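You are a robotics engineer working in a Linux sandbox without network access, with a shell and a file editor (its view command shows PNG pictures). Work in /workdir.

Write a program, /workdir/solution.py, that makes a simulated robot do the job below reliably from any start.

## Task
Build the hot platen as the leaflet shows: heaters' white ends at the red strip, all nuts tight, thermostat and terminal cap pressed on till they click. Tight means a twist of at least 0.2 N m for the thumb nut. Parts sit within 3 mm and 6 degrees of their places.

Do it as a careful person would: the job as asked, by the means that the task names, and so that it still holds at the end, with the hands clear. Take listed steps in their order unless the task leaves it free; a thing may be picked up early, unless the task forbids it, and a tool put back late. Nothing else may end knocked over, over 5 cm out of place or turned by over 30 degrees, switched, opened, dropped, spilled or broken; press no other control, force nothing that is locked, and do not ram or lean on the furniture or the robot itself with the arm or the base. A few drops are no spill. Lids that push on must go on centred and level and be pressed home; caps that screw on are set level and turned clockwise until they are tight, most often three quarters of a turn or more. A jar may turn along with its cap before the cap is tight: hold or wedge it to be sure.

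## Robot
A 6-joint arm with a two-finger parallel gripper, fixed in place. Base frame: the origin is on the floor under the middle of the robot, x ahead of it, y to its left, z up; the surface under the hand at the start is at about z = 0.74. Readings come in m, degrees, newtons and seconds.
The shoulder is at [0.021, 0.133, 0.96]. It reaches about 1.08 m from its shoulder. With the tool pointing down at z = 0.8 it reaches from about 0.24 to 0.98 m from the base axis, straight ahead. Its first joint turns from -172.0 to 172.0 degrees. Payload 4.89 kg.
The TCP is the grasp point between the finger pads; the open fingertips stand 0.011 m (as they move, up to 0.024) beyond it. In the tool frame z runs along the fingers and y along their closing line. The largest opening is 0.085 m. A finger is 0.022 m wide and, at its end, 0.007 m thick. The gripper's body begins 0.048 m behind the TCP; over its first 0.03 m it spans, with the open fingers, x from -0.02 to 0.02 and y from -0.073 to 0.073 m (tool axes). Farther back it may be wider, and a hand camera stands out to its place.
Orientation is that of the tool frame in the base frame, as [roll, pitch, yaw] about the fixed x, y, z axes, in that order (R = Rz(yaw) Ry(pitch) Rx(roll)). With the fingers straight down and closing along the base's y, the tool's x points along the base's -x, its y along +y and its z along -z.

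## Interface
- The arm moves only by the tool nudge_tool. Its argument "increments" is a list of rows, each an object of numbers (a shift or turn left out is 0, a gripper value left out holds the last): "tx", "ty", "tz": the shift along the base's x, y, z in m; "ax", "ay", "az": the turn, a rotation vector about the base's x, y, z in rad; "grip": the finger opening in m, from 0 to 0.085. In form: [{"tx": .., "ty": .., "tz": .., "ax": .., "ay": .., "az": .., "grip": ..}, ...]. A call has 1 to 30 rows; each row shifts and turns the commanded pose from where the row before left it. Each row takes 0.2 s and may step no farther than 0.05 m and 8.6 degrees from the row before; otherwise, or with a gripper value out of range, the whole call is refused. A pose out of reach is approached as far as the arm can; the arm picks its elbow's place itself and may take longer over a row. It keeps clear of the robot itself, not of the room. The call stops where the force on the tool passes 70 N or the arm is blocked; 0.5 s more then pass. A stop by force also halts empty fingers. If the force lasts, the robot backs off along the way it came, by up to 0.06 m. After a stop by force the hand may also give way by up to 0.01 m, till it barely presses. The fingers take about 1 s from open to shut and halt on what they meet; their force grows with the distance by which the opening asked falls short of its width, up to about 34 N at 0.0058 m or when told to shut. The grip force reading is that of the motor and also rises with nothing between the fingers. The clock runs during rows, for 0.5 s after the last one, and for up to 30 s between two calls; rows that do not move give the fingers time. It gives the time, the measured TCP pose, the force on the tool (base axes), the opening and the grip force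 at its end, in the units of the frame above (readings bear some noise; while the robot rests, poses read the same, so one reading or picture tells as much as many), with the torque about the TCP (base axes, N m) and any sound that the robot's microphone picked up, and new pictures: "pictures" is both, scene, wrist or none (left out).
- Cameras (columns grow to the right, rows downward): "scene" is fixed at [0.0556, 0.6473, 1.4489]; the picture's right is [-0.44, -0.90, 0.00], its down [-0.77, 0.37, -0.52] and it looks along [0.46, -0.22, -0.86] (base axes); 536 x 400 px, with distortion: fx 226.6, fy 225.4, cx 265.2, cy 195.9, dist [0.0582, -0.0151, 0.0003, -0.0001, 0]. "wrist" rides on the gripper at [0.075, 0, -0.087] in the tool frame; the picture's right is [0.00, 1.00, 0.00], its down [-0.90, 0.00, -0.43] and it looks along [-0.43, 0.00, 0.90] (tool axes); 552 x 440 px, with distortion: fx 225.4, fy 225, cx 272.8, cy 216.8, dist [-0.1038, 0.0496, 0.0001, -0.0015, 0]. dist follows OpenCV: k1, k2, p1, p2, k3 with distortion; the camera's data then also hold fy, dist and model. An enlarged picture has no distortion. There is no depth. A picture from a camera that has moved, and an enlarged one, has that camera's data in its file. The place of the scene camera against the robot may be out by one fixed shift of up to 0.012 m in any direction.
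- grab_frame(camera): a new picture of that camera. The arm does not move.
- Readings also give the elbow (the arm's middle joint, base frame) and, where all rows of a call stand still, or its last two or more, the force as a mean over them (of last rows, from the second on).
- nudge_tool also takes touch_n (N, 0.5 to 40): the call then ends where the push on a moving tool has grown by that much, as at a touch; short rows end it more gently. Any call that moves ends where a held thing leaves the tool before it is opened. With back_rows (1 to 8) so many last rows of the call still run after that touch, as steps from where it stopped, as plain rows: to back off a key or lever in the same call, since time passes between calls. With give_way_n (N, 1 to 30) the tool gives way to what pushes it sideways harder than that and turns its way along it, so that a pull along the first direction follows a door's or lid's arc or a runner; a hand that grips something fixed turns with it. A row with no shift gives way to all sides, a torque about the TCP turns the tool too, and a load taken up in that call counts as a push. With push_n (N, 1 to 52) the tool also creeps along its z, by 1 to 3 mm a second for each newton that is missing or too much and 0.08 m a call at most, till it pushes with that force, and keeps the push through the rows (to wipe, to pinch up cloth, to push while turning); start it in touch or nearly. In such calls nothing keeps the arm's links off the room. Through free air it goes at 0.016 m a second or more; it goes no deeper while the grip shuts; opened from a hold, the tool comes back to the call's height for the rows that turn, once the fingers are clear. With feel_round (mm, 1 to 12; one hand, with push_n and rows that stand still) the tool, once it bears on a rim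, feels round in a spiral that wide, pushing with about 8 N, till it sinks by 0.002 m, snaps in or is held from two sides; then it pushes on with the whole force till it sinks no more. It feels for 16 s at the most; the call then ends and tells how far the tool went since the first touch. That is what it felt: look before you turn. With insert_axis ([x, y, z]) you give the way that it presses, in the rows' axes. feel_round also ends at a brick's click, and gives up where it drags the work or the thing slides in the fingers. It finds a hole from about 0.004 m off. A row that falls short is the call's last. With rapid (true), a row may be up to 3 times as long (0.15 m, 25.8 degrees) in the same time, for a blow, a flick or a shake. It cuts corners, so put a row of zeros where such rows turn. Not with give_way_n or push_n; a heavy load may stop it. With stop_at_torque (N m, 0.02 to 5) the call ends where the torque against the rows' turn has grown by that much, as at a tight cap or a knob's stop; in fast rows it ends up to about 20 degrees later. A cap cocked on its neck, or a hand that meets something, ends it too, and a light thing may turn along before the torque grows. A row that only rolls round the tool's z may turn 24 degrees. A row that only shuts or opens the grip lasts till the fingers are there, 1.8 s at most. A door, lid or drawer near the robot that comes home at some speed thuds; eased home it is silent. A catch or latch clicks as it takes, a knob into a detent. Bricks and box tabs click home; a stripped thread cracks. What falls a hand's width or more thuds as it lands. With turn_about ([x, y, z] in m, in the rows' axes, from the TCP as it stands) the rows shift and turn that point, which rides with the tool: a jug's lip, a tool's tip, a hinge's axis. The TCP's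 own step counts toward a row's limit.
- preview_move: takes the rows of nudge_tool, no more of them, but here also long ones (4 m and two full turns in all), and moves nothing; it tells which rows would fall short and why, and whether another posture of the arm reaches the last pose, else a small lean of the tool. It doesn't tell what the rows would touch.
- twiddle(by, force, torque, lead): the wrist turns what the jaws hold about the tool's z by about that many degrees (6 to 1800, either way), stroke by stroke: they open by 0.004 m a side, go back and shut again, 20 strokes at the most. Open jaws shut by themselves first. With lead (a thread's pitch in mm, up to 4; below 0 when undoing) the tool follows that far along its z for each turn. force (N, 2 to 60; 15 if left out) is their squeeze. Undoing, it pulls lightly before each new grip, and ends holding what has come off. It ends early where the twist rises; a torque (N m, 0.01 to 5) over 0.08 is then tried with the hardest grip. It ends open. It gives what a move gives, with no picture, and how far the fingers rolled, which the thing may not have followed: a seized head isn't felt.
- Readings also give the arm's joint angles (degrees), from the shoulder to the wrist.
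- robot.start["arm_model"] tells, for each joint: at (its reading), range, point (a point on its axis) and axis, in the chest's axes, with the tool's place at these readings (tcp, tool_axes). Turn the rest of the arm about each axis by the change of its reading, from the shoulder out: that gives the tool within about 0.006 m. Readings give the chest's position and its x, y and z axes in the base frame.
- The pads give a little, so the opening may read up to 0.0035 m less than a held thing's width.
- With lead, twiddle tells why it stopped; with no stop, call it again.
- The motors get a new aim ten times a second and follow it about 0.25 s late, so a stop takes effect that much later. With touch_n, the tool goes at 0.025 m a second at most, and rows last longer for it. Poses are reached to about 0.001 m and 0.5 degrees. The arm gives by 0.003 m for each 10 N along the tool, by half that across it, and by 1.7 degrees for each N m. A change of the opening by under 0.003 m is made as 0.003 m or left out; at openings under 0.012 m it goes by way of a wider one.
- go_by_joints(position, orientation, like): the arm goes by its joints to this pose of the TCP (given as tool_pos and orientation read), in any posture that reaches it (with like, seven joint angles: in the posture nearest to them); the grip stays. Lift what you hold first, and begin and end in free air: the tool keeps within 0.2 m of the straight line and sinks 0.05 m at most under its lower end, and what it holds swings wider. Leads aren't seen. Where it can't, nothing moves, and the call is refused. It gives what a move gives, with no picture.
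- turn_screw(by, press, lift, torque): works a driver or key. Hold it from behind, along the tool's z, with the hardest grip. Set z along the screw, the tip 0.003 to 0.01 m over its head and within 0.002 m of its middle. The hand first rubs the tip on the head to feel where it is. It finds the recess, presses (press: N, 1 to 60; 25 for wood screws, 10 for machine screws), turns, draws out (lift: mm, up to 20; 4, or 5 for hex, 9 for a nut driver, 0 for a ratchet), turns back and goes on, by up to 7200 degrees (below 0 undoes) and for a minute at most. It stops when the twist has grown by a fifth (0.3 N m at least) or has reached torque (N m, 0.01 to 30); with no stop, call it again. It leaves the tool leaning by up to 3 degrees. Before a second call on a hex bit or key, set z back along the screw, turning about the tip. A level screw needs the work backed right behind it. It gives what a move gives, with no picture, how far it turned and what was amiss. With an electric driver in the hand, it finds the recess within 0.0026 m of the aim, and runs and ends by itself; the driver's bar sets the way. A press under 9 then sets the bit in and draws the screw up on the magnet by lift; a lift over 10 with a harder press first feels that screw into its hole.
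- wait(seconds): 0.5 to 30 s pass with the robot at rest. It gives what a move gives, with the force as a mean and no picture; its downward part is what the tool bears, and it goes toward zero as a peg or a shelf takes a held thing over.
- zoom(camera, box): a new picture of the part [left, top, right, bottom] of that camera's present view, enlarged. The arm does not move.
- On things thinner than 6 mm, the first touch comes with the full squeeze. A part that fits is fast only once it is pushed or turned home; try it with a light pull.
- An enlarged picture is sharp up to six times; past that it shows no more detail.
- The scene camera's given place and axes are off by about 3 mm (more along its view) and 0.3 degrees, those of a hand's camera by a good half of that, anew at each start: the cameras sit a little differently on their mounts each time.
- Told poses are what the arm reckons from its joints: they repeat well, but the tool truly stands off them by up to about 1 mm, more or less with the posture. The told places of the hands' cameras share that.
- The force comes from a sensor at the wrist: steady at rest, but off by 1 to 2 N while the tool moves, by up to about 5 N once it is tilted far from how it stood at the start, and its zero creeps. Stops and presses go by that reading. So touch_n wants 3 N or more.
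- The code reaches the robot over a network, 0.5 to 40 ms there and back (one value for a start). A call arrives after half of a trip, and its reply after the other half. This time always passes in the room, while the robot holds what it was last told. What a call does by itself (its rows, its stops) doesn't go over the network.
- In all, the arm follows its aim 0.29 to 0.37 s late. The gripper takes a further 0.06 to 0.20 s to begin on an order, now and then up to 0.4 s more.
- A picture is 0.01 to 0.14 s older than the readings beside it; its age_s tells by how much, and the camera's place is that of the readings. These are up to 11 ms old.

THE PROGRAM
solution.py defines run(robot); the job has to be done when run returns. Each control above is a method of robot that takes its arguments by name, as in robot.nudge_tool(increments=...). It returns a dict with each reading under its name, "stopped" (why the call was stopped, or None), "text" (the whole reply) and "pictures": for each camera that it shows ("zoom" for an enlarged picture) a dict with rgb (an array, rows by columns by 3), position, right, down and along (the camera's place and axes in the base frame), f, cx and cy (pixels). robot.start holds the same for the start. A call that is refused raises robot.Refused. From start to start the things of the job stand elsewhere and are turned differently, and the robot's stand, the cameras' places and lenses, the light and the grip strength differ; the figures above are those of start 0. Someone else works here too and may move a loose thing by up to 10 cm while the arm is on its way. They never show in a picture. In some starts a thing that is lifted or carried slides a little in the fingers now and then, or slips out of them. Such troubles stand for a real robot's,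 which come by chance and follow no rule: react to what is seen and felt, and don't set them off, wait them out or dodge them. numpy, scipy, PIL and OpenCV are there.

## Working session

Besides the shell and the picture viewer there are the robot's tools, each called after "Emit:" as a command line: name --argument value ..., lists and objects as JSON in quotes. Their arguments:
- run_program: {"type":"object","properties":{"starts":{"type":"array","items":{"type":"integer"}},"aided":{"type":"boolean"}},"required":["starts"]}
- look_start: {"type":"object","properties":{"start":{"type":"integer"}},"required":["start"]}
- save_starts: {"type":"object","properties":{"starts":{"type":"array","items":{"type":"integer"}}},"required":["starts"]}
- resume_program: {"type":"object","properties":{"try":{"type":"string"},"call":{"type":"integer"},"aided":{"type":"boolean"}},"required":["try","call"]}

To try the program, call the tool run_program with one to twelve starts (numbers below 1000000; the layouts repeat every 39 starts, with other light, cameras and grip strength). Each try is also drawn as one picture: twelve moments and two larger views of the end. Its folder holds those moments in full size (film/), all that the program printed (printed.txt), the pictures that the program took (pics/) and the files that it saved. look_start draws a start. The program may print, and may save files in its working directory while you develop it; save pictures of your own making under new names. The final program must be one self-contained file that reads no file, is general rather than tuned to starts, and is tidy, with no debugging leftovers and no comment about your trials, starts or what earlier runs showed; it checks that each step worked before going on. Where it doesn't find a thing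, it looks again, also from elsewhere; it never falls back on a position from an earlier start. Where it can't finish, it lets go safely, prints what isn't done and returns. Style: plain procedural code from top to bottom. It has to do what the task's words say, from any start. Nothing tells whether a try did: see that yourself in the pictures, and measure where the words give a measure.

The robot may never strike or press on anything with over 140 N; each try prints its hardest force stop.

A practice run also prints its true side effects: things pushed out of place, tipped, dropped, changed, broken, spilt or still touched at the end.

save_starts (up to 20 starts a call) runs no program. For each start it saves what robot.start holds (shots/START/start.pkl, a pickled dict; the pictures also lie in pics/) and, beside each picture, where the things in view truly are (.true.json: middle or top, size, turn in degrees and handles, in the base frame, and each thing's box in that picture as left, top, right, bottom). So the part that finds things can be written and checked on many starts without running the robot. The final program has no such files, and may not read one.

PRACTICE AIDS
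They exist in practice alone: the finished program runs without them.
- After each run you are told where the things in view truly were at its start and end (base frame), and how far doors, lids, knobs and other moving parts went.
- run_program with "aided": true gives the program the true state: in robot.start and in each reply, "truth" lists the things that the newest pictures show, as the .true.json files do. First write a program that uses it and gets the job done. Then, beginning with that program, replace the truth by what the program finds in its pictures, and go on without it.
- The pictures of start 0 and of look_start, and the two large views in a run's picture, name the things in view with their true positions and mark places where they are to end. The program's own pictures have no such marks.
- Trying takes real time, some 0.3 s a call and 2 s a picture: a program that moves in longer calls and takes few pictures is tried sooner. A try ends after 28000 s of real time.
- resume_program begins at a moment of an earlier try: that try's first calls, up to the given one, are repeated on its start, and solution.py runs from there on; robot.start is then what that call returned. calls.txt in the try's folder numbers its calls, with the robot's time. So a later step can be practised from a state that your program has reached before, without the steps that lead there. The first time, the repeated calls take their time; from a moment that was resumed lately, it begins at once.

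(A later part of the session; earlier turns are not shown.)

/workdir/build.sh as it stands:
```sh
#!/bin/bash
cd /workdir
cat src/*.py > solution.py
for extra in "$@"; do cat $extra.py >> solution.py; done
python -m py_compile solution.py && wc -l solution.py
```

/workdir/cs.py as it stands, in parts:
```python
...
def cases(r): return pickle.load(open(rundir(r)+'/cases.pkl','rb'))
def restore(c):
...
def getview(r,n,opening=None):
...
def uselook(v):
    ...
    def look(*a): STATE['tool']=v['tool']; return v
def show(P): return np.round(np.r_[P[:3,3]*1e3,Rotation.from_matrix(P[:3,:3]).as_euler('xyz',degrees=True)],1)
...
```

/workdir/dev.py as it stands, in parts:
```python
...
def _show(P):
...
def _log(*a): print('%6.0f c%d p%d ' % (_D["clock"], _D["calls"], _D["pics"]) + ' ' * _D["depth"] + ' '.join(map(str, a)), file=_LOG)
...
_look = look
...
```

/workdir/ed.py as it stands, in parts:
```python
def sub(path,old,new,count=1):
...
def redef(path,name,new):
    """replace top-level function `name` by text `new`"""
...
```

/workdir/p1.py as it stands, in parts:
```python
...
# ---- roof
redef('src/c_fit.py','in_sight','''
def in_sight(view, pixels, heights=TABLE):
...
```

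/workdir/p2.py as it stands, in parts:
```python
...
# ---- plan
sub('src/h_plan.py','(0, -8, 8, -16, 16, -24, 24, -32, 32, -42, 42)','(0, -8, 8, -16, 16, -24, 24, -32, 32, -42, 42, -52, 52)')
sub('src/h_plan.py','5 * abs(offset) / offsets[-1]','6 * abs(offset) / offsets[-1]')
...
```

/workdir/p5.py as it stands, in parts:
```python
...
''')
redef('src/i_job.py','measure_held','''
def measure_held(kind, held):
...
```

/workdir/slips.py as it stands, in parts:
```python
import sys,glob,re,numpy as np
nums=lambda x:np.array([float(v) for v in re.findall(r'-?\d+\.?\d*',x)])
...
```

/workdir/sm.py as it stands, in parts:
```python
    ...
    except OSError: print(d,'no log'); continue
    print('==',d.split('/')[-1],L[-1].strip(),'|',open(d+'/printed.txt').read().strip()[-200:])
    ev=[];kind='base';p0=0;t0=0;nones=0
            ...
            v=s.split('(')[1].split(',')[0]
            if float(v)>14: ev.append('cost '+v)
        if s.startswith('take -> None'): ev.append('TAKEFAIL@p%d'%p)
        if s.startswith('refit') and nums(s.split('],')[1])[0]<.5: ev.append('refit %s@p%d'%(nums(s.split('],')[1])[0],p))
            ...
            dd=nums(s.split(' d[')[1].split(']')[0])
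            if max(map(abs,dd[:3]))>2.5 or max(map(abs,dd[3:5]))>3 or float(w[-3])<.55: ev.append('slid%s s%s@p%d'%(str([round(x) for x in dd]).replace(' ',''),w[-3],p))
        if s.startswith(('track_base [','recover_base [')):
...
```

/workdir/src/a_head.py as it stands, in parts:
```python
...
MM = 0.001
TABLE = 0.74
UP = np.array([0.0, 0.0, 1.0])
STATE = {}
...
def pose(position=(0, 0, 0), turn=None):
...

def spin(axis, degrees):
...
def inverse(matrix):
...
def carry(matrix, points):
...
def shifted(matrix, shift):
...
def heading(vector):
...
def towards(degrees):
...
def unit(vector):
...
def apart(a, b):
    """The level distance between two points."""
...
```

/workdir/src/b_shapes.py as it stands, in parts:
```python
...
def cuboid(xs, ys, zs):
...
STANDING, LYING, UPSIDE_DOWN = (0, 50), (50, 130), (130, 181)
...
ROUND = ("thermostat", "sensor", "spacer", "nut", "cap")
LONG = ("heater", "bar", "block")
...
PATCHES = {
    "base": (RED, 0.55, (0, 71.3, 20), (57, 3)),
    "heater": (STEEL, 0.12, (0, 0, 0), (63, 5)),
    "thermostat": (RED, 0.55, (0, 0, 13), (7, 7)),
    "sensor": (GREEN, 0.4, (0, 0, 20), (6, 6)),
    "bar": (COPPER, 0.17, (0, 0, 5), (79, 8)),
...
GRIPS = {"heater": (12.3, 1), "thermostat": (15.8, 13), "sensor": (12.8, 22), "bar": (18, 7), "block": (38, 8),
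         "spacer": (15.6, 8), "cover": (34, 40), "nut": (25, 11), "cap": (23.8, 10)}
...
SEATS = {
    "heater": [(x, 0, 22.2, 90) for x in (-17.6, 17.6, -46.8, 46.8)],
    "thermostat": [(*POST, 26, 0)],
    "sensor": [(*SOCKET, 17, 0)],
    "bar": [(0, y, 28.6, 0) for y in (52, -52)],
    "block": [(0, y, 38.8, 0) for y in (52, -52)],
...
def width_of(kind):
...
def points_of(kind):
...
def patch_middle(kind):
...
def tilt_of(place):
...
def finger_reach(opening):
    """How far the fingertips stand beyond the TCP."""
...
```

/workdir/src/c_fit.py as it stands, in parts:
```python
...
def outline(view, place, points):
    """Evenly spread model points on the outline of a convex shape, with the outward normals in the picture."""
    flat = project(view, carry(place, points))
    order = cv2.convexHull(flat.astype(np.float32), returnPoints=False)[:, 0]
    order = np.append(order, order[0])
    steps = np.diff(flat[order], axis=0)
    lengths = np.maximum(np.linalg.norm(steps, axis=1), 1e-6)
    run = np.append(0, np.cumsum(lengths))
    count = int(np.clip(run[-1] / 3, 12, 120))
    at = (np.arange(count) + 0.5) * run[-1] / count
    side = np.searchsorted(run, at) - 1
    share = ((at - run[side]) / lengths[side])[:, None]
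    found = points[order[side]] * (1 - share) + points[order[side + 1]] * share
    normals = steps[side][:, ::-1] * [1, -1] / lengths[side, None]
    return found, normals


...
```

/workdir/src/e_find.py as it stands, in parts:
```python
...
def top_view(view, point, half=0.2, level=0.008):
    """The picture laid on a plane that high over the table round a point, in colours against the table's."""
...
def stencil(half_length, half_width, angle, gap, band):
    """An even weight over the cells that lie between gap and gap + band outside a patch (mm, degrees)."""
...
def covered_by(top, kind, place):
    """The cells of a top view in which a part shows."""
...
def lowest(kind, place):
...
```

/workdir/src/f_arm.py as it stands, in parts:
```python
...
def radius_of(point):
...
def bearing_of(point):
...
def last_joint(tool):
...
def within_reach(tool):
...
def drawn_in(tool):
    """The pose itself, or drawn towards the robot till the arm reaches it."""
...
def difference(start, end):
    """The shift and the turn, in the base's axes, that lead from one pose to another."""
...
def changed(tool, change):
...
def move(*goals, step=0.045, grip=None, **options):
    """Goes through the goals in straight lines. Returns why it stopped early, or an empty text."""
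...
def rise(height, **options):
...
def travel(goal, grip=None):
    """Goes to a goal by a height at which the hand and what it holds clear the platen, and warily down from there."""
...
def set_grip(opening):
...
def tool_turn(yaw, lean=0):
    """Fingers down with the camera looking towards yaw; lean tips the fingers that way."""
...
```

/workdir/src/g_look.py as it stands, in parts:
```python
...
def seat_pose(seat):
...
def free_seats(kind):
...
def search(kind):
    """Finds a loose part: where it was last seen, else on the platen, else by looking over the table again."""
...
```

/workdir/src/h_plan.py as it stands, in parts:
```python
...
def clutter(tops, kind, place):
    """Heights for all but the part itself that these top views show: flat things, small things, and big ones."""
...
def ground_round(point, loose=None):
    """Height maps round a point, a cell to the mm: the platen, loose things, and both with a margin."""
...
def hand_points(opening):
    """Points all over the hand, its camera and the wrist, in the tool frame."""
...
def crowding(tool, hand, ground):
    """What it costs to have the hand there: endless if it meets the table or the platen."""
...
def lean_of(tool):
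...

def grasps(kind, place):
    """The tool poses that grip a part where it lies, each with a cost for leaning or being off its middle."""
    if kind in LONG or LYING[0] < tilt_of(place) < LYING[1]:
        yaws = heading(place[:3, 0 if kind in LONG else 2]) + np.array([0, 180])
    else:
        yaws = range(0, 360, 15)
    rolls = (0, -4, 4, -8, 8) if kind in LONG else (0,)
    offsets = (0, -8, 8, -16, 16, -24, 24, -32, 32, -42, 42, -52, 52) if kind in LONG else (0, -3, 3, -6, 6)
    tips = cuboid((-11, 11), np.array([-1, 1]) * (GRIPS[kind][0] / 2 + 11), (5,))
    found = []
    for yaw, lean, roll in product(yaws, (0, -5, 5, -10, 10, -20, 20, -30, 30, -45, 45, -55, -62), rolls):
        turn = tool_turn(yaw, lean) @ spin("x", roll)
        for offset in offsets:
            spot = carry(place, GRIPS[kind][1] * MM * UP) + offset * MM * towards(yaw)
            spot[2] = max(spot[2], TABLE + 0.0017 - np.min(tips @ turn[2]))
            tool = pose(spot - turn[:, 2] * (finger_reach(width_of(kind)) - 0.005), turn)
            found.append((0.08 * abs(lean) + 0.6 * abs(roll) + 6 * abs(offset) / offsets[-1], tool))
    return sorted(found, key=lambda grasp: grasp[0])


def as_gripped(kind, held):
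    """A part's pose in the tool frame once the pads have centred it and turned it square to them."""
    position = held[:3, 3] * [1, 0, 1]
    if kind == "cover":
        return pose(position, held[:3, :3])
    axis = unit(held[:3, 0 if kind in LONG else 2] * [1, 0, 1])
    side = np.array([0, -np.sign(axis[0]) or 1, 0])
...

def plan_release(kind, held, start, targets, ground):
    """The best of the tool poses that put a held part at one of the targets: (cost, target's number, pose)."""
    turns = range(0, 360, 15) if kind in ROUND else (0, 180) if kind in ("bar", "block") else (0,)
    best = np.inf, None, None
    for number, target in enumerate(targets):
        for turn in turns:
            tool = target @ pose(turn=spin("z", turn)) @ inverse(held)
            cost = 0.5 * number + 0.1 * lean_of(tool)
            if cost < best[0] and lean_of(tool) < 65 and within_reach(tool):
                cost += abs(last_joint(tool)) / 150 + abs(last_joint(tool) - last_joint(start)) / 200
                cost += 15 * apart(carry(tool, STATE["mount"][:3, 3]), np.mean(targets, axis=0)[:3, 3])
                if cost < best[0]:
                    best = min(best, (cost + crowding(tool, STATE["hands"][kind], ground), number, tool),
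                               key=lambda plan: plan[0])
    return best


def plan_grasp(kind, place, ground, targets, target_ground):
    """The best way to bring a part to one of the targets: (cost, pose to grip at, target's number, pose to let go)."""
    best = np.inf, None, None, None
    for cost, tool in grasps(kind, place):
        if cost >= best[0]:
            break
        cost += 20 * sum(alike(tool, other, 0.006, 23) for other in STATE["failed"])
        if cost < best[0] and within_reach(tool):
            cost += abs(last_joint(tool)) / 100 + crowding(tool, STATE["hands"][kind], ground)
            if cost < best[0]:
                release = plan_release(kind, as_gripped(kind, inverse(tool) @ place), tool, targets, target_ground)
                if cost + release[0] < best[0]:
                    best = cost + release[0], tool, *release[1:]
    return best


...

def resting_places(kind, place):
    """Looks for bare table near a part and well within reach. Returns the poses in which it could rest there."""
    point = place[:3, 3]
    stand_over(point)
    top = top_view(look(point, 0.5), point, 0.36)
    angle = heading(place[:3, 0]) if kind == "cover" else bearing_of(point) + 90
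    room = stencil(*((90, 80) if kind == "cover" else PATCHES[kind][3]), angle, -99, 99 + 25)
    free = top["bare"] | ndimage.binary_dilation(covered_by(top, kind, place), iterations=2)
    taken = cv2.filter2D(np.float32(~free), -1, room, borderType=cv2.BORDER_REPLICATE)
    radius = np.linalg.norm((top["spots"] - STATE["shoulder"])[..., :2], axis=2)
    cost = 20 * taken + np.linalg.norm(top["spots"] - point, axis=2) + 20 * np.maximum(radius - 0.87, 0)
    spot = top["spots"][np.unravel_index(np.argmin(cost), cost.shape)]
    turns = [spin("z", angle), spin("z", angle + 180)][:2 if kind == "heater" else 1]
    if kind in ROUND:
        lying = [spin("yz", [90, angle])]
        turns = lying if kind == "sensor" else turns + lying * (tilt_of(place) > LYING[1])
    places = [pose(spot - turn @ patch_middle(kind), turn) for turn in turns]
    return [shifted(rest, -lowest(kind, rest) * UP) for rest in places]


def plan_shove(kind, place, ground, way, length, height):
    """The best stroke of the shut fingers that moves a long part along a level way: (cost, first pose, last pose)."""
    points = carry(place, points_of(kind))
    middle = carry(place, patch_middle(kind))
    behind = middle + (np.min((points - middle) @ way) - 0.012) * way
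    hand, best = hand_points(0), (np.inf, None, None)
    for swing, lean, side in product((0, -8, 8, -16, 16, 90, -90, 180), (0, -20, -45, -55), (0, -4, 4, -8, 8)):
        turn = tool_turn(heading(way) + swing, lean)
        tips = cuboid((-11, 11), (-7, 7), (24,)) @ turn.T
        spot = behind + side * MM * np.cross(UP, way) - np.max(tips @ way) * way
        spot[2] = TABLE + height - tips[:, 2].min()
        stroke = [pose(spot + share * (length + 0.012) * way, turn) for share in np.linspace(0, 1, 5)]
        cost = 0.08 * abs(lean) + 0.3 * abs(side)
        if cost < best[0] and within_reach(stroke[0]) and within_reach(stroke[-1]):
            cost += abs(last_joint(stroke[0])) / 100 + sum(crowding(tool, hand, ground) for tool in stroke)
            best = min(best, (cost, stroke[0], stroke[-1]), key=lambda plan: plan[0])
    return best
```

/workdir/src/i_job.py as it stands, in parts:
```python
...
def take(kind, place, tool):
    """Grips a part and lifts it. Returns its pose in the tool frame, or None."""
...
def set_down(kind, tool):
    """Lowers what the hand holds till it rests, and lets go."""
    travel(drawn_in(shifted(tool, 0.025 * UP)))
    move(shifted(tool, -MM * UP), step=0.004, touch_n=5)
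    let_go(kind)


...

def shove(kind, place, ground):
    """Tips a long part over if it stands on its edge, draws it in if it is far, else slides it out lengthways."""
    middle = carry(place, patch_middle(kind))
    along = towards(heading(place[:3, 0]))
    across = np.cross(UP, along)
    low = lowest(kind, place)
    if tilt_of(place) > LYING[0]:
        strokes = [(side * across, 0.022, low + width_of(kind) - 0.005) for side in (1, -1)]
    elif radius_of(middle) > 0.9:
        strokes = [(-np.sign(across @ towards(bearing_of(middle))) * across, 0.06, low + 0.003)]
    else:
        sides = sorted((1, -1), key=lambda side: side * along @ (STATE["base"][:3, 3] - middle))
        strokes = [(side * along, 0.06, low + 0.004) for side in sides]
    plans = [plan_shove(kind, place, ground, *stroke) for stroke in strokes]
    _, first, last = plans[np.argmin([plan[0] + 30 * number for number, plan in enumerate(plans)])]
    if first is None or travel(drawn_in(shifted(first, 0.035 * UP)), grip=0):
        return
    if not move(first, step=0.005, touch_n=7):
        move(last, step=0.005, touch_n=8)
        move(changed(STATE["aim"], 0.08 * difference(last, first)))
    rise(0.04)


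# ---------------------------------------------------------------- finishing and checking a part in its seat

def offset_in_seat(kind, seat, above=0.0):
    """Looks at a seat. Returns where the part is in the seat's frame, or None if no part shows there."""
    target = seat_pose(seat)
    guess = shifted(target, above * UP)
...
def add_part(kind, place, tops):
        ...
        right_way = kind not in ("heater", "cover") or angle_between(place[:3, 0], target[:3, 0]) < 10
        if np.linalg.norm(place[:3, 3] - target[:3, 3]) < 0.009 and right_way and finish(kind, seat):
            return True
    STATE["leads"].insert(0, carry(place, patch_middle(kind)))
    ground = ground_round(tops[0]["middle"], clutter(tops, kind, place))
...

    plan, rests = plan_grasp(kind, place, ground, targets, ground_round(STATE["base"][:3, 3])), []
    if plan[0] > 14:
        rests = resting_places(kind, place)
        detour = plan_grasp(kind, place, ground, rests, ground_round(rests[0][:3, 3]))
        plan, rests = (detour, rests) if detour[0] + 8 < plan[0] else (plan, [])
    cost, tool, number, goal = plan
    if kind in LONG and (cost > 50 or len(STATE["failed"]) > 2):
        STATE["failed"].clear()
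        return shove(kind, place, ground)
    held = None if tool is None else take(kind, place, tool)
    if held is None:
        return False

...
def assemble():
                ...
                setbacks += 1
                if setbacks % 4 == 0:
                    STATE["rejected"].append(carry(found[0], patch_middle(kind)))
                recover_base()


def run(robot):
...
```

```bash
cd /workdir && cp -r src src_v2 && python - <<'EOF'
from ed import *
sub('src/c_fit.py','np.clip(run[-1] / 3, 12, 120)','np.clip(run[-1] / 3, 24, 120)')
redef('src/h_plan.py','grasps','''
def grasps(kind, place):
    """The tool poses that grip a part where it lies, each with a cost for leaning, being off its middle or shallow."""
    if kind in LONG or LYING[0] < tilt_of(place) < LYING[1]:
        yaws = heading(place[:3, 0 if kind in LONG else 2]) + np.array([0, 180])
    else:
        yaws = range(0, 360, 15)
    rolls = (0, -4, 4, -8, 8) if kind in LONG else (0,)
    offsets = (8, 16, 24, 32, 42, 52, 58) if kind in LONG else (2, 4, 6)
    reach = finger_reach(width_of(kind))
    tips = cuboid((-11, 11), np.array([-1, 1]) * (GRIPS[kind][0] / 2 + 11), (5,))
    band = carry(place, cuboid((0,), (0,), GRIPS[kind][1] + np.arange(-4, 5)))
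    floor = TABLE + 0.0017 + max(lowest(kind, place), 0) * (kind in ROUND)
    found = []
    for yaw, lean, roll in product(yaws, (0, -5, 5, -10, 10, -20, 20, -30, 30, -45, 45, -55, -62), rolls):
        turn = tool_turn(yaw, lean) @ spin("x", roll)
        for offset in (0, *offsets, *np.negative(offsets)):
            points = band + offset * MM * towards(yaw)
            spot = np.r_[points[4, :2], max(points[4, 2], floor - np.min(tips @ turn[2]))]
            tool = pose(spot - turn[:, 2] * (reach - 0.005), turn)
            pinched = carry(inverse(tool), points if kind in LONG else band)
            missed = np.sum((np.abs(pinched[:, 0]) > 0.0105) | (pinched[:, 2] > reach))
            if missed < 6 or kind in LONG:
                found.append((0.08 * abs(lean) + 0.6 * abs(roll) + 6 * abs(offset) / offsets[-1] + 1.5 * missed, tool))
    return sorted(found, key=lambda grasp: grasp[0])
''')
sub('src/h_plan.py','cost = 0.5 * number + 0.1 * lean_of(tool)','cost = 0.5 * number + 0.25 * tilt_of(target) + 0.1 * lean_of(tool)')
redef('src/h_plan.py','resting_places','''
def resting_places(kind, place):
    """Looks for bare table near a part, well within reach. Returns poses just over it, and the ground there."""
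    point = place[:3, 3]
    stand_over(point)
    view = look(point, 0.5)
    top = top_view(view, point, 0.36)
    angle = heading(place[:3, 0]) if kind == "cover" else bearing_of(point) + 90
    size = (90, 80) if kind == "cover" else (30, 30) if kind in ROUND else PATCHES[kind][3]
    free = top["bare"] | ndimage.binary_dilation(covered_by(top, kind, place), iterations=2)
    taken = cv2.filter2D(np.float32(~free), -1, stencil(*size, angle, -99, 99 + 25), borderType=cv2.BORDER_REPLICATE)
    radius = np.linalg.norm((top["spots"] - STATE["shoulder"])[..., :2], axis=2)
    cost = 20 * taken + np.linalg.norm(top["spots"] - point, axis=2) + 20 * np.maximum(radius - 0.87, 0)
    spot = top["spots"][np.unravel_index(np.argmin(cost), cost.shape)]
    tilts = (90,) if kind == "sensor" else (0, 90, 180) if kind in ROUND else (0,)
    turns = [spin("yz", [tilt, angle + more]) for tilt in tilts for more in (0, 180)]
    places = [pose(spot - turn @ patch_middle(kind), turn) for turn in turns]
    places = [shifted(rest, (2 * MM - lowest(kind, rest)) * UP) for rest in places]
    return places, ground_round(spot, clutter([top_view(view, spot)], kind, place))
''')
redef('src/h_plan.py','plan_shove','''
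def plan_shove(kind, place, ground, way, length, height):
    """The best stroke of the shut fingers that moves a part along a level way: (cost, first pose, last pose)."""
    middle = carry(place, patch_middle(kind))
    extent = (carry(place, points_of(kind)) - middle) @ way
    ahead = middle + np.outer(extent.max() + np.linspace(0, length, 8), way)
    ahead[:, 2] = TABLE + lowest(kind, place) + 2 * MM
    hand, best = hand_points(0), (np.inf, None, None)
    for swing, lean, side in product((0, -8, 8, -16, 16, 90, -90, 180), (0, -20, -45, -55), (0, -3, 3, -6, 6)):
        turn = tool_turn(heading(way) + swing, lean)
        tips = cuboid((-11, 11), (-7, 7), (24,)) @ turn.T
        spot = middle + (extent.min() - 0.012 - np.max(tips @ way)) * way + side * MM * np.cross(UP, way)
        spot[2] = TABLE + height - tips[:, 2].min()
        stroke = [pose(spot + share * (length + 0.012) * way, turn) for share in np.linspace(0, 1, 5)]
        cost = 0.08 * abs(lean) + 0.5 * abs(side) + 3 * min(crowding(np.eye(4), ahead, ground), 10)
        if cost < best[0] and within_reach(stroke[0]) and within_reach(stroke[-1]):
            cost += abs(last_joint(stroke[0])) / 100 + sum(crowding(tool, hand, ground) for tool in stroke)
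            best = min(best, (cost, stroke[0], stroke[-1]), key=lambda plan: plan[0])
    return best
''')
redef('src/i_job.py','shove','''
def shove(kind, place, ground):
    """Moves a part that can't be gripped: tips it over if it is on edge, draws it in if it is far, or slides it out."""
    middle = carry(place, patch_middle(kind))
    along = towards(heading(place[:3, 0]))
    across = np.cross(UP, along)
    low = lowest(kind, place)
    if kind in LONG and tilt_of(place) > LYING[0]:
        strokes = [(side * across, 0.022, low + width_of(kind) - 0.005) for side in (1, -1)]
    elif radius_of(middle) > 0.9:
        inward = -towards(bearing_of(middle))
        strokes = [(np.sign(across @ inward) * across if kind in LONG else inward, 0.06, low + 0.003)]
    else:
        ways = [along, -along] if kind in LONG else [STATE["base"][:3, :3] @ towards(45 * k) for k in range(8)]
        ways.sort(key=lambda way: way @ (STATE["base"][:3, 3] - middle))
        strokes = [(way, 0.034, low + 0.004) for way in ways]
    plans = [plan_shove(kind, place, ground, *stroke) for stroke in strokes]
    _, first, last = plans[np.argmin([plan[0] + 5 * number for number, plan in enumerate(plans)])]
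    STATE["failed"].clear()
    if first is None or travel(drawn_in(shifted(first, 0.035 * UP)), grip=0):
        STATE["rejected"].append(middle)
        return
    if not move(first, step=0.005, touch_n=7):
        move(last, step=0.005, touch_n=8)
        STATE["leads"][0] = middle + difference(first, STATE["tool"])[:3]
        move(changed(STATE["aim"], 0.1 * difference(last, first)))
    rise(0.04)
''')
sub('src/i_job.py','move(shifted(tool, -MM * UP), step=0.004, touch_n=5)','move(shifted(tool, -3 * MM * UP), step=0.004, touch_n=5)')
sub('src/i_job.py','''    plan, rests = plan_grasp(kind, place, ground, targets, ground_round(STATE["base"][:3, 3])), []
    if plan[0] > 14:
        rests = resting_places(kind, place)
        detour = plan_grasp(kind, place, ground, rests, ground_round(rests[0][:3, 3]))
        plan, rests = (detour, rests) if detour[0] + 8 < plan[0] else (plan, [])
    cost, tool, number, goal = plan
    if kind in LONG and (cost > 50 or len(STATE["failed"]) > 2):
        STATE["failed"].clear()
        return shove(kind, place, ground)
    held = None if tool is None else take(kind, place, tool)
''','''    (cost, tool, number, goal), rests = plan_way(kind, place, ground, targets)
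    failures = len(STATE["failed"])
    if tool is None or (kind in LONG and (cost > (20 if failures else 50) or failures > 2)):
        return shove(kind, place, ground)
    held = take(kind, place, tool)
''')
sub('src/h_plan.py','''def plan_shove(''','''def plan_way(kind, place, ground, targets):
    """Plans a grasp for the seats, or for resting places if the part is toppled or hard to seat as it lies."""
    plan = np.inf, None, None, None
    if kind == "sensor" or tilt_of(place) < STANDING[1]:
        plan = plan_grasp(kind, place, ground, targets, ground_round(STATE["base"][:3, 3]))
    if plan[0] < 14:
        return plan, []
    rests, rest_ground = resting_places(kind, place)
    detour = plan_grasp(kind, place, ground, rests, rest_ground)
    return (detour, rests) if detour[0] + 8 < plan[0] else (plan, [])


def plan_shove(''')
sub('src/i_job.py','''                if setbacks % 4 == 0:
                    STATE["rejected"].append(carry(found[0], patch_middle(kind)))
''','')
EOF
cat > t18.py <<'EOF'
exec(open('cs.py').read())
import time
r='019_start9'; C=cases(r); c=[c for c in C if c['name']=='inspect'][-1]; restore(c)
V=[getview(r,153,.085),getview(r,154,.085)]; pt=c['args'][1]; tops=[top_view(v,pt) for v in V]
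uselook(getview(r,155,.085))
def stand_over(*a): pass
for kind in ROUND:
  for tilt in (180,90):
    place=pose(c['result'][:3,3],spin('yz',[tilt,20])); place=shifted(place,-lowest(kind,place)*UP)
    t=time.time(); ground=ground_round(pt,clutter(tops,'nut',c['result']))
    (cost,tool,n,goal),rests=plan_way(kind,place,ground,[seat_pose(s) for s in SEATS[kind]])
    if tool is None: print(kind,tilt,'none'); continue
    print(kind,tilt,round(cost,1),show(tool),'->',show(goal),'rest tilt',rests and tilt_of(rests[n]),'held',show(inverse(tool)@place)[:3],'%.1fs'%(time.time()-t))
EOF
python t18.py 2>&1 | grep -v Warn
```

```text
thermostat 180 41.2 [745.1 286.  762.9 180.  -62.  135. ] -> [725.8 314.3 767.1 180.   28.  113.9] rest tilt 90.0 held [ 3.9  0.  17.3] 31.6s
thermostat 90 25.8 [ 745.2  302.6  767.4 -180.     0.  -160. ] -> [785.  302.2 769.4 180.    0.  -66.1] rest tilt 90.0 held [13.   0.  19.4] 0.7s
sensor 180 41.6 [ 733.   317.2  762.8 -180.   -62.   -90. ] -> [806.6 285.5 767.6 180.   28.  -66.1] rest tilt 90.0 held [14.4  0.  14. ] 8.6s
sensor 90 24.8 [ 753.6  305.7  766.1 -180.     0.  -160. ] -> [788.1 316.  768.1 180.    0.  -66.1] rest tilt 90.0 held [22.   0.  19.6] 0.5s
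spacer 180 42.0 [745.1 286.  762.9 180.  -62.  135. ] -> [726.5 312.7 767.1 180.   28.  113.9] rest tilt 90.0 held [ 0.2  0.  19.3] 33.8s
spacer 90 25.8 [ 740.5  300.9  767.4 -180.     0.  -160. ] -> [780.5 309.1 769.4 180.    0.  -66.1] rest tilt 90.0 held [ 8.   0.  19.4] 0.7s
nut 180 40.7 [ 733.   315.1  762.7 -180.   -62.   -90. ] -> [740.1 281.9 771.6 180.   28.  -66.1] rest tilt 90.0 held [ 1.1  0.  18.6] 23.8s
nut 90 25.8 [ 743.3  301.9  771.8 -180.     0.  -160. ] -> [774.5 321.1 773.8 180.    0.  -66.1] rest tilt 90.0 held [11.   0.  19.1] 0.6s
cap 180 34.6 [ 733.   315.1  762.8 -180.   -62.   -90. ] -> [738.5 285.6 770.8 180.   28.  -66.1] rest tilt 90.0 held [ 3.7  0.  17.2] 31.2s
cap 90 25.8 [ 742.4  301.6  771.1 -180.     0.  -160. ] -> [772.5 321.1 773.1 180.    0.  -66.1] rest tilt 90.0 held [10.   0.  19.2] 0.7s
```

```bash
cd /workdir && python - <<'EOF'
from ed import *
redef('src/h_plan.py','plan_release','''
def plan_release(kind, held, start, targets, ground, limit=np.inf):
    """The best of the tool poses that put a held part at one of the targets: (cost, target's number, pose)."""
    count = 24 if kind in ROUND else 2 if kind in ("bar", "block") else 1
    turns = spin("z", np.arange(count)[:, None] * 360 / count)
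    best = limit, None, None
    for number, target in enumerate(targets):
        leans = np.degrees(np.arccos(np.clip(-(turns @ held[2, :3]) @ target[2, :3], -1, 1)))
        costs = 0.5 * number + 0.35 * tilt_of(target) + 0.1 * leans
        for choice in np.flatnonzero((leans < 65) & (costs < best[0])):
            tool = target @ pose(turn=turns[choice]) @ inverse(held)
            if costs[choice] < best[0] and within_reach(tool):
                cost = costs[choice] + abs(last_joint(tool)) / 150 + abs(last_joint(tool) - last_joint(start)) / 200
                cost += 15 * apart(carry(tool, STATE["mount"][:3, 3]), np.mean(targets, axis=0)[:3, 3])
                if cost < best[0]:
                    best = min(best, (cost + crowding(tool, STATE["hands"][kind], ground), number, tool),
                               key=lambda plan: plan[0])
    return best
''')
sub('src/h_plan.py','''                release = plan_release(kind, as_gripped(kind, inverse(tool) @ place), tool, targets, target_ground)
                if cost + release[0] < best[0]:
                    best = cost + release[0], tool, *release[1:]''','''                held = as_gripped(kind, inverse(tool) @ place)
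                more, number, goal = plan_release(kind, held, tool, targets, target_ground, best[0] - cost)
                if goal is not None:
                    best = cost + more, tool, number, goal''')
EOF
python t18.py 2>&1 | grep -v Warn
cat >> t18.py <<'EOF'
kind='cap'; place=pose(c['result'][:3,3],spin('yz',[90,20])); place=shifted(place,-lowest(kind,place)*UP)
rests,rg=resting_places(kind,place)
for lean in (20,30,45,55,62):
  for cost,tool in grasps(kind,place):
    if abs(lean_of(tool)-lean)<1 and tool[:3,2]@place[:3,2]<0:
        h=as_gripped(kind,inverse(tool)@place); r=plan_release(kind,h,tool,rests[:2],rg)
        print(lean,round(cost,1),within_reach(tool),round(crowding(tool,STATE['hands'][kind],ground),1),round(r[0],1),r[2] is not None and (show(r[2]),crowding(r[2],STATE['hands'][kind],rg)),show(h)[:3]); break
im=np.hstack([ground['layers'][...,1],rg['layers'][...,1]]); cv2.imwrite('pics/m1.png',np.uint8(np.clip(im*4000,0,255))[::-1])
EOF
python t18.py 2>&1 | grep -v Warn | tail -5
```

```text
thermostat 180 50.2 [745.1 286.  762.9 180.  -62.  135. ] -> [725.8 314.3 767.1 180.   28.  113.9] rest tilt 90.0 held [ 3.9  0.  17.3] 1.6s
thermostat 90 34.8 [ 745.2  302.6  767.4 -180.     0.  -160. ] -> [785.  302.2 769.4 180.    0.  -66.1] rest tilt 90.0 held [13.   0.  19.4] 0.1s
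sensor 180 50.6 [ 733.   317.2  762.8 -180.   -62.   -90. ] -> [806.6 285.5 767.6 180.   28.  -66.1] rest tilt 90.0 held [14.4  0.  14. ] 2.7s
sensor 90 33.8 [ 753.6  305.7  766.1 -180.     0.  -160. ] -> [788.1 316.  768.1 180.    0.  -66.1] rest tilt 90.0 held [22.   0.  19.6] 0.1s
spacer 180 51.0 [745.1 286.  762.9 180.  -62.  135. ] -> [726.5 312.7 767.1 180.   28.  113.9] rest tilt 90.0 held [ 0.2  0.  19.3] 2.1s
spacer 90 34.8 [ 740.5  300.9  767.4 -180.     0.  -160. ] -> [780.5 309.1 769.4 180.    0.  -66.1] rest tilt 90.0 held [ 8.   0.  19.4] 0.1s
nut 180 49.7 [ 733.   315.1  762.7 -180.   -62.   -90. ] -> [740.1 281.9 771.6 180.   28.  -66.1] rest tilt 90.0 held [ 1.1  0.  18.6] 1.0s
nut 90 34.8 [ 743.3  301.9  771.8 -180.     0.  -160. ] -> [774.5 321.1 773.8 180.    0.  -66.1] rest tilt 90.0 held [11.   0.  19.1] 0.1s
cap 180 43.6 [ 733.   315.1  762.8 -180.   -62.   -90. ] -> [738.5 285.6 770.8 180.   28.  -66.1] rest tilt 90.0 held [ 3.7  0.  17.2] 1.1s
cap 90 34.8 [ 742.4  301.6  771.1 -180.     0.  -160. ] -> [772.5 321.1 773.1 180.    0.  -66.1] rest tilt 90.0 held [10.   0.  19.2] 0.1s
20 1.6 True 0.0 inf False [ 9.4  0.  22.6]
30 2.4 True 0.0 inf False [ 8.7  0.  24.2]
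45 3.6 False 0.0 6.5 (array([ 758.5,  317.9,  765.6,  180. ,   45. , -171.1]), np.float64(0.0)) [ 6.3  0.  27. ]
55 4.4 False 0.0 5.4 (array([ 760.4,  318.2,  767.7,  180. ,   35. , -171.1]), np.float64(0.0)) [ 4.4  0.  28.3]
62 5.0 False 0.0 4.7 (array([ 762.2,  318.5,  768.9,  180. ,   28. , -171.1]), np.float64(0.0)) [ 3.1 -0.  28.9]
```

```bash
cd /workdir && cat > t19.py <<'EOF'
exec(open('cs.py').read())
import time,collections
r='019_start9'; C=cases(r); c=[c for c in C if c['name']=='inspect'][-1]; restore(c)
def resting_places(kind,place):
    spot=place[:3,3].copy(); angle=bearing_of(spot)+90
    if radius_of(spot)>.87: spot=STATE['shoulder']+.87*towards(bearing_of(spot))
    tilts = (90,) if kind == "sensor" else (0, 90, 180) if kind in ROUND else (0,)
    turns = [spin("yz", [tilt, angle + more]) for tilt in tilts for more in (0, 180)]
    places = [pose(spot - turn @ patch_middle(kind), turn) for turn in turns]
    return [shifted(rest, (2 * MM - lowest(kind, rest)) * UP) for rest in places],ground_round(spot)
allp=list(c['placed'])
for kind in ROUND:
  STATE['placed']=[p for p in allp if list(SEATS).index(p[0])<list(SEATS).index(kind)]
  out=[]
  for rad in (.45,.6,.75,.9):
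    for tilt,hd in ((180,0),(90,0),(90,60),(90,120),(90,180),(90,270)):
        place=pose(STATE['shoulder']+rad*towards(15),spin('yz',[tilt,15+hd])); place=shifted(place,-lowest(kind,place)*UP); seq=''
        for step in range(5):
            (cost,tool,n,goal),rests=plan_way(kind,place,ground_round(place[:3,3]),[seat_pose(s) for s in SEATS[kind]])
            if tool is None: seq+='X'; break
            if not rests: seq+='S'+('%d'%lean_of(goal) if lean_of(goal)>5 else ''); break
            place=shifted(rests[n],-.002*UP); seq+={0:'u',90:'l',180:'d'}[round(tilt_of(place))]
        out.append(seq)
    out.append('|')
  print(kind,' '.join(out))
EOF
python t19.py
```

```text
thermostat luS uS uS uS uS uS | luS uS uS uS uS uS | luS luS uS uS uS uS | luS luS luS uS uS uS |
sensor lS27 S28 S28 S44 S44 S28 | lS27 S28 S28 S44 S44 S28 | lS27 lS27 S35 S44 S44 S28 | lS35 lS27 lS27 S44 S44 lS35 |
spacer luS uS uS uS uS uS | luS uS uS uS uS uS | luS luS uS uS uS uS | luS luS luS uS uS uS |
nut luS uS uS uS uS uS | luS uS uS uS uS uS | luS luS uS uS uS uS | luS luS luS uS uS uS |
cap luS uS uS uS uS uS | luS uS uS uS uS uS | luS luS uS uS uS uS | luS luS luS uS uS uS |
```

```bash
cd /workdir && cat > drop.py <<'EOF'


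# ---- practice harness: lets go of parts on purpose to exercise the recovery
import os, re as _re
_m = _re.search(r"start(\d+)", os.getcwd())
_H = {"done": set()}
_put = put
def put(kind, held, seat, goal):
    if "rng" not in _H:
        n = int(_m[1]) if _m else int(abs(STATE["lens"]["f"]) * 1000) % 1000
        _H.update(rng=np.random.default_rng(n + SEED), mode=MODES[n % len(MODES)]); _log("MODE", _H["mode"], os.getcwd())
    rng, mode = _H["rng"], _H["mode"]
    key = (kind, len(free_seats(kind)))
    chance, platen = mode.get(kind, (0, False))
    if key in _H["done"] or rng.random() > chance:
        _H["done"].add(key); return _put(kind, held, seat, goal)
    _H["done"].add(key)
    here = STATE["tool"]
    way = unit((goal - here)[:3, 3] * [1, 1, 0])
    if platen:
        spot = goal[:3, 3] - way * rng.uniform(0.02, 0.09)
    else:
        spot = here[:3, 3] + way * rng.uniform(0, max(apart(here[:3, 3], STATE["base"][:3, 3]) - 0.16, 0))
    turn = goal[:3, :3] if platen else here[:3, :3]
    if kind in ROUND and not platen:
        turn = turn @ spin("y", rng.choice([30, 40, 50, 58]))
        if not within_reach(pose(spot, turn)): turn = here[:3, :3]
    elif platen:
        turn = spin("z", rng.uniform(-20, 20)) @ turn
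    tool = pose(spot, turn)
    tool[2, 3] = TABLE + (0.094 if free_seats("cover") else 0.11) - np.min(STATE["load"] @ turn[2])
    travel(tool)
    set_grip(STATE["opening"] + 0.006); set_grip(0)
    _log("FORCED DROP", kind, "platen" if platen else "table", _show(inverse(STATE["base"]) @ STATE["tool"]))
    return held
_make_fast = make_fast
def make_fast(kind, seat):
    return offset_in_seat(kind, seat, 0.003) is not None if kind == "nut" and not TIGHTEN else _make_fast(kind, seat)
EOF
cat > modeA.py <<'EOF'
SEED, TIGHTEN = 0, False
_T = dict(heater=(.4, False), thermostat=(1, False), sensor=(1, False), bar=(.5, False), block=(.3, False), spacer=(.5, False), cover=(.3, False), nut=(.6, False), cap=(1, False))
MODES = [_T, dict(_T, heater=(0, 0), bar=(0, 0), block=(0, 0), nut=(.6, True), cap=(1, True))]
EOF
cat >> dev.py <<'EOF'
_move = move
def move(*goals, **k):
    r = _move(*goals, **k)
    if r and k.get("touch_n") in (7, 8, 12) and "force" in r:
        _log("   TOUCH at", _show(inverse(goals[-1]) @ STATE["tool"]), "lean %.0f" % lean_of(STATE["tool"])); _look(carry(STATE["tool"], [0, 0, 0.02]), 0.035)
    return r
EOF
python - <<'EOF'
from ed import *
sub('sm.py',"        if s.startswith('take -> None')","        if s.startswith('FORCED'): ev.append('[DROP %s]'%w[3])\n        if s.startswith('> add_part'):\n            q=nums(s.split('[')[1].split(']')[0]); tl=np.degrees(np.arccos(np.cos(np.radians(q[3]))*np.cos(np.radians(q[4]))))\n            if tl>8 or q[2]>762: ev.append('<tilt%d z%d>'%(tl,q[2]-740))\n        if s.startswith('take -> None')")
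sub('sm.py',"import sys,glob,re","import sys,glob,re,numpy as np")
sub('sm.py',"or float(w[-3])<.55: ev.append('slid","or float(w[-3])<.4: ev.append('slid")
sub('sm.py',"if float(v)>14: ev.append('cost '+v)","if float(v)>14: ev.append('c'+v)")
sub('sm.py',"open(d+'/printed.txt').read().strip()[-200:]","open(d+'/printed.txt').read().strip().splitlines()[-1][:150]")
EOF
./build.sh dev drop modeA
```

```text
1659 solution.py
```

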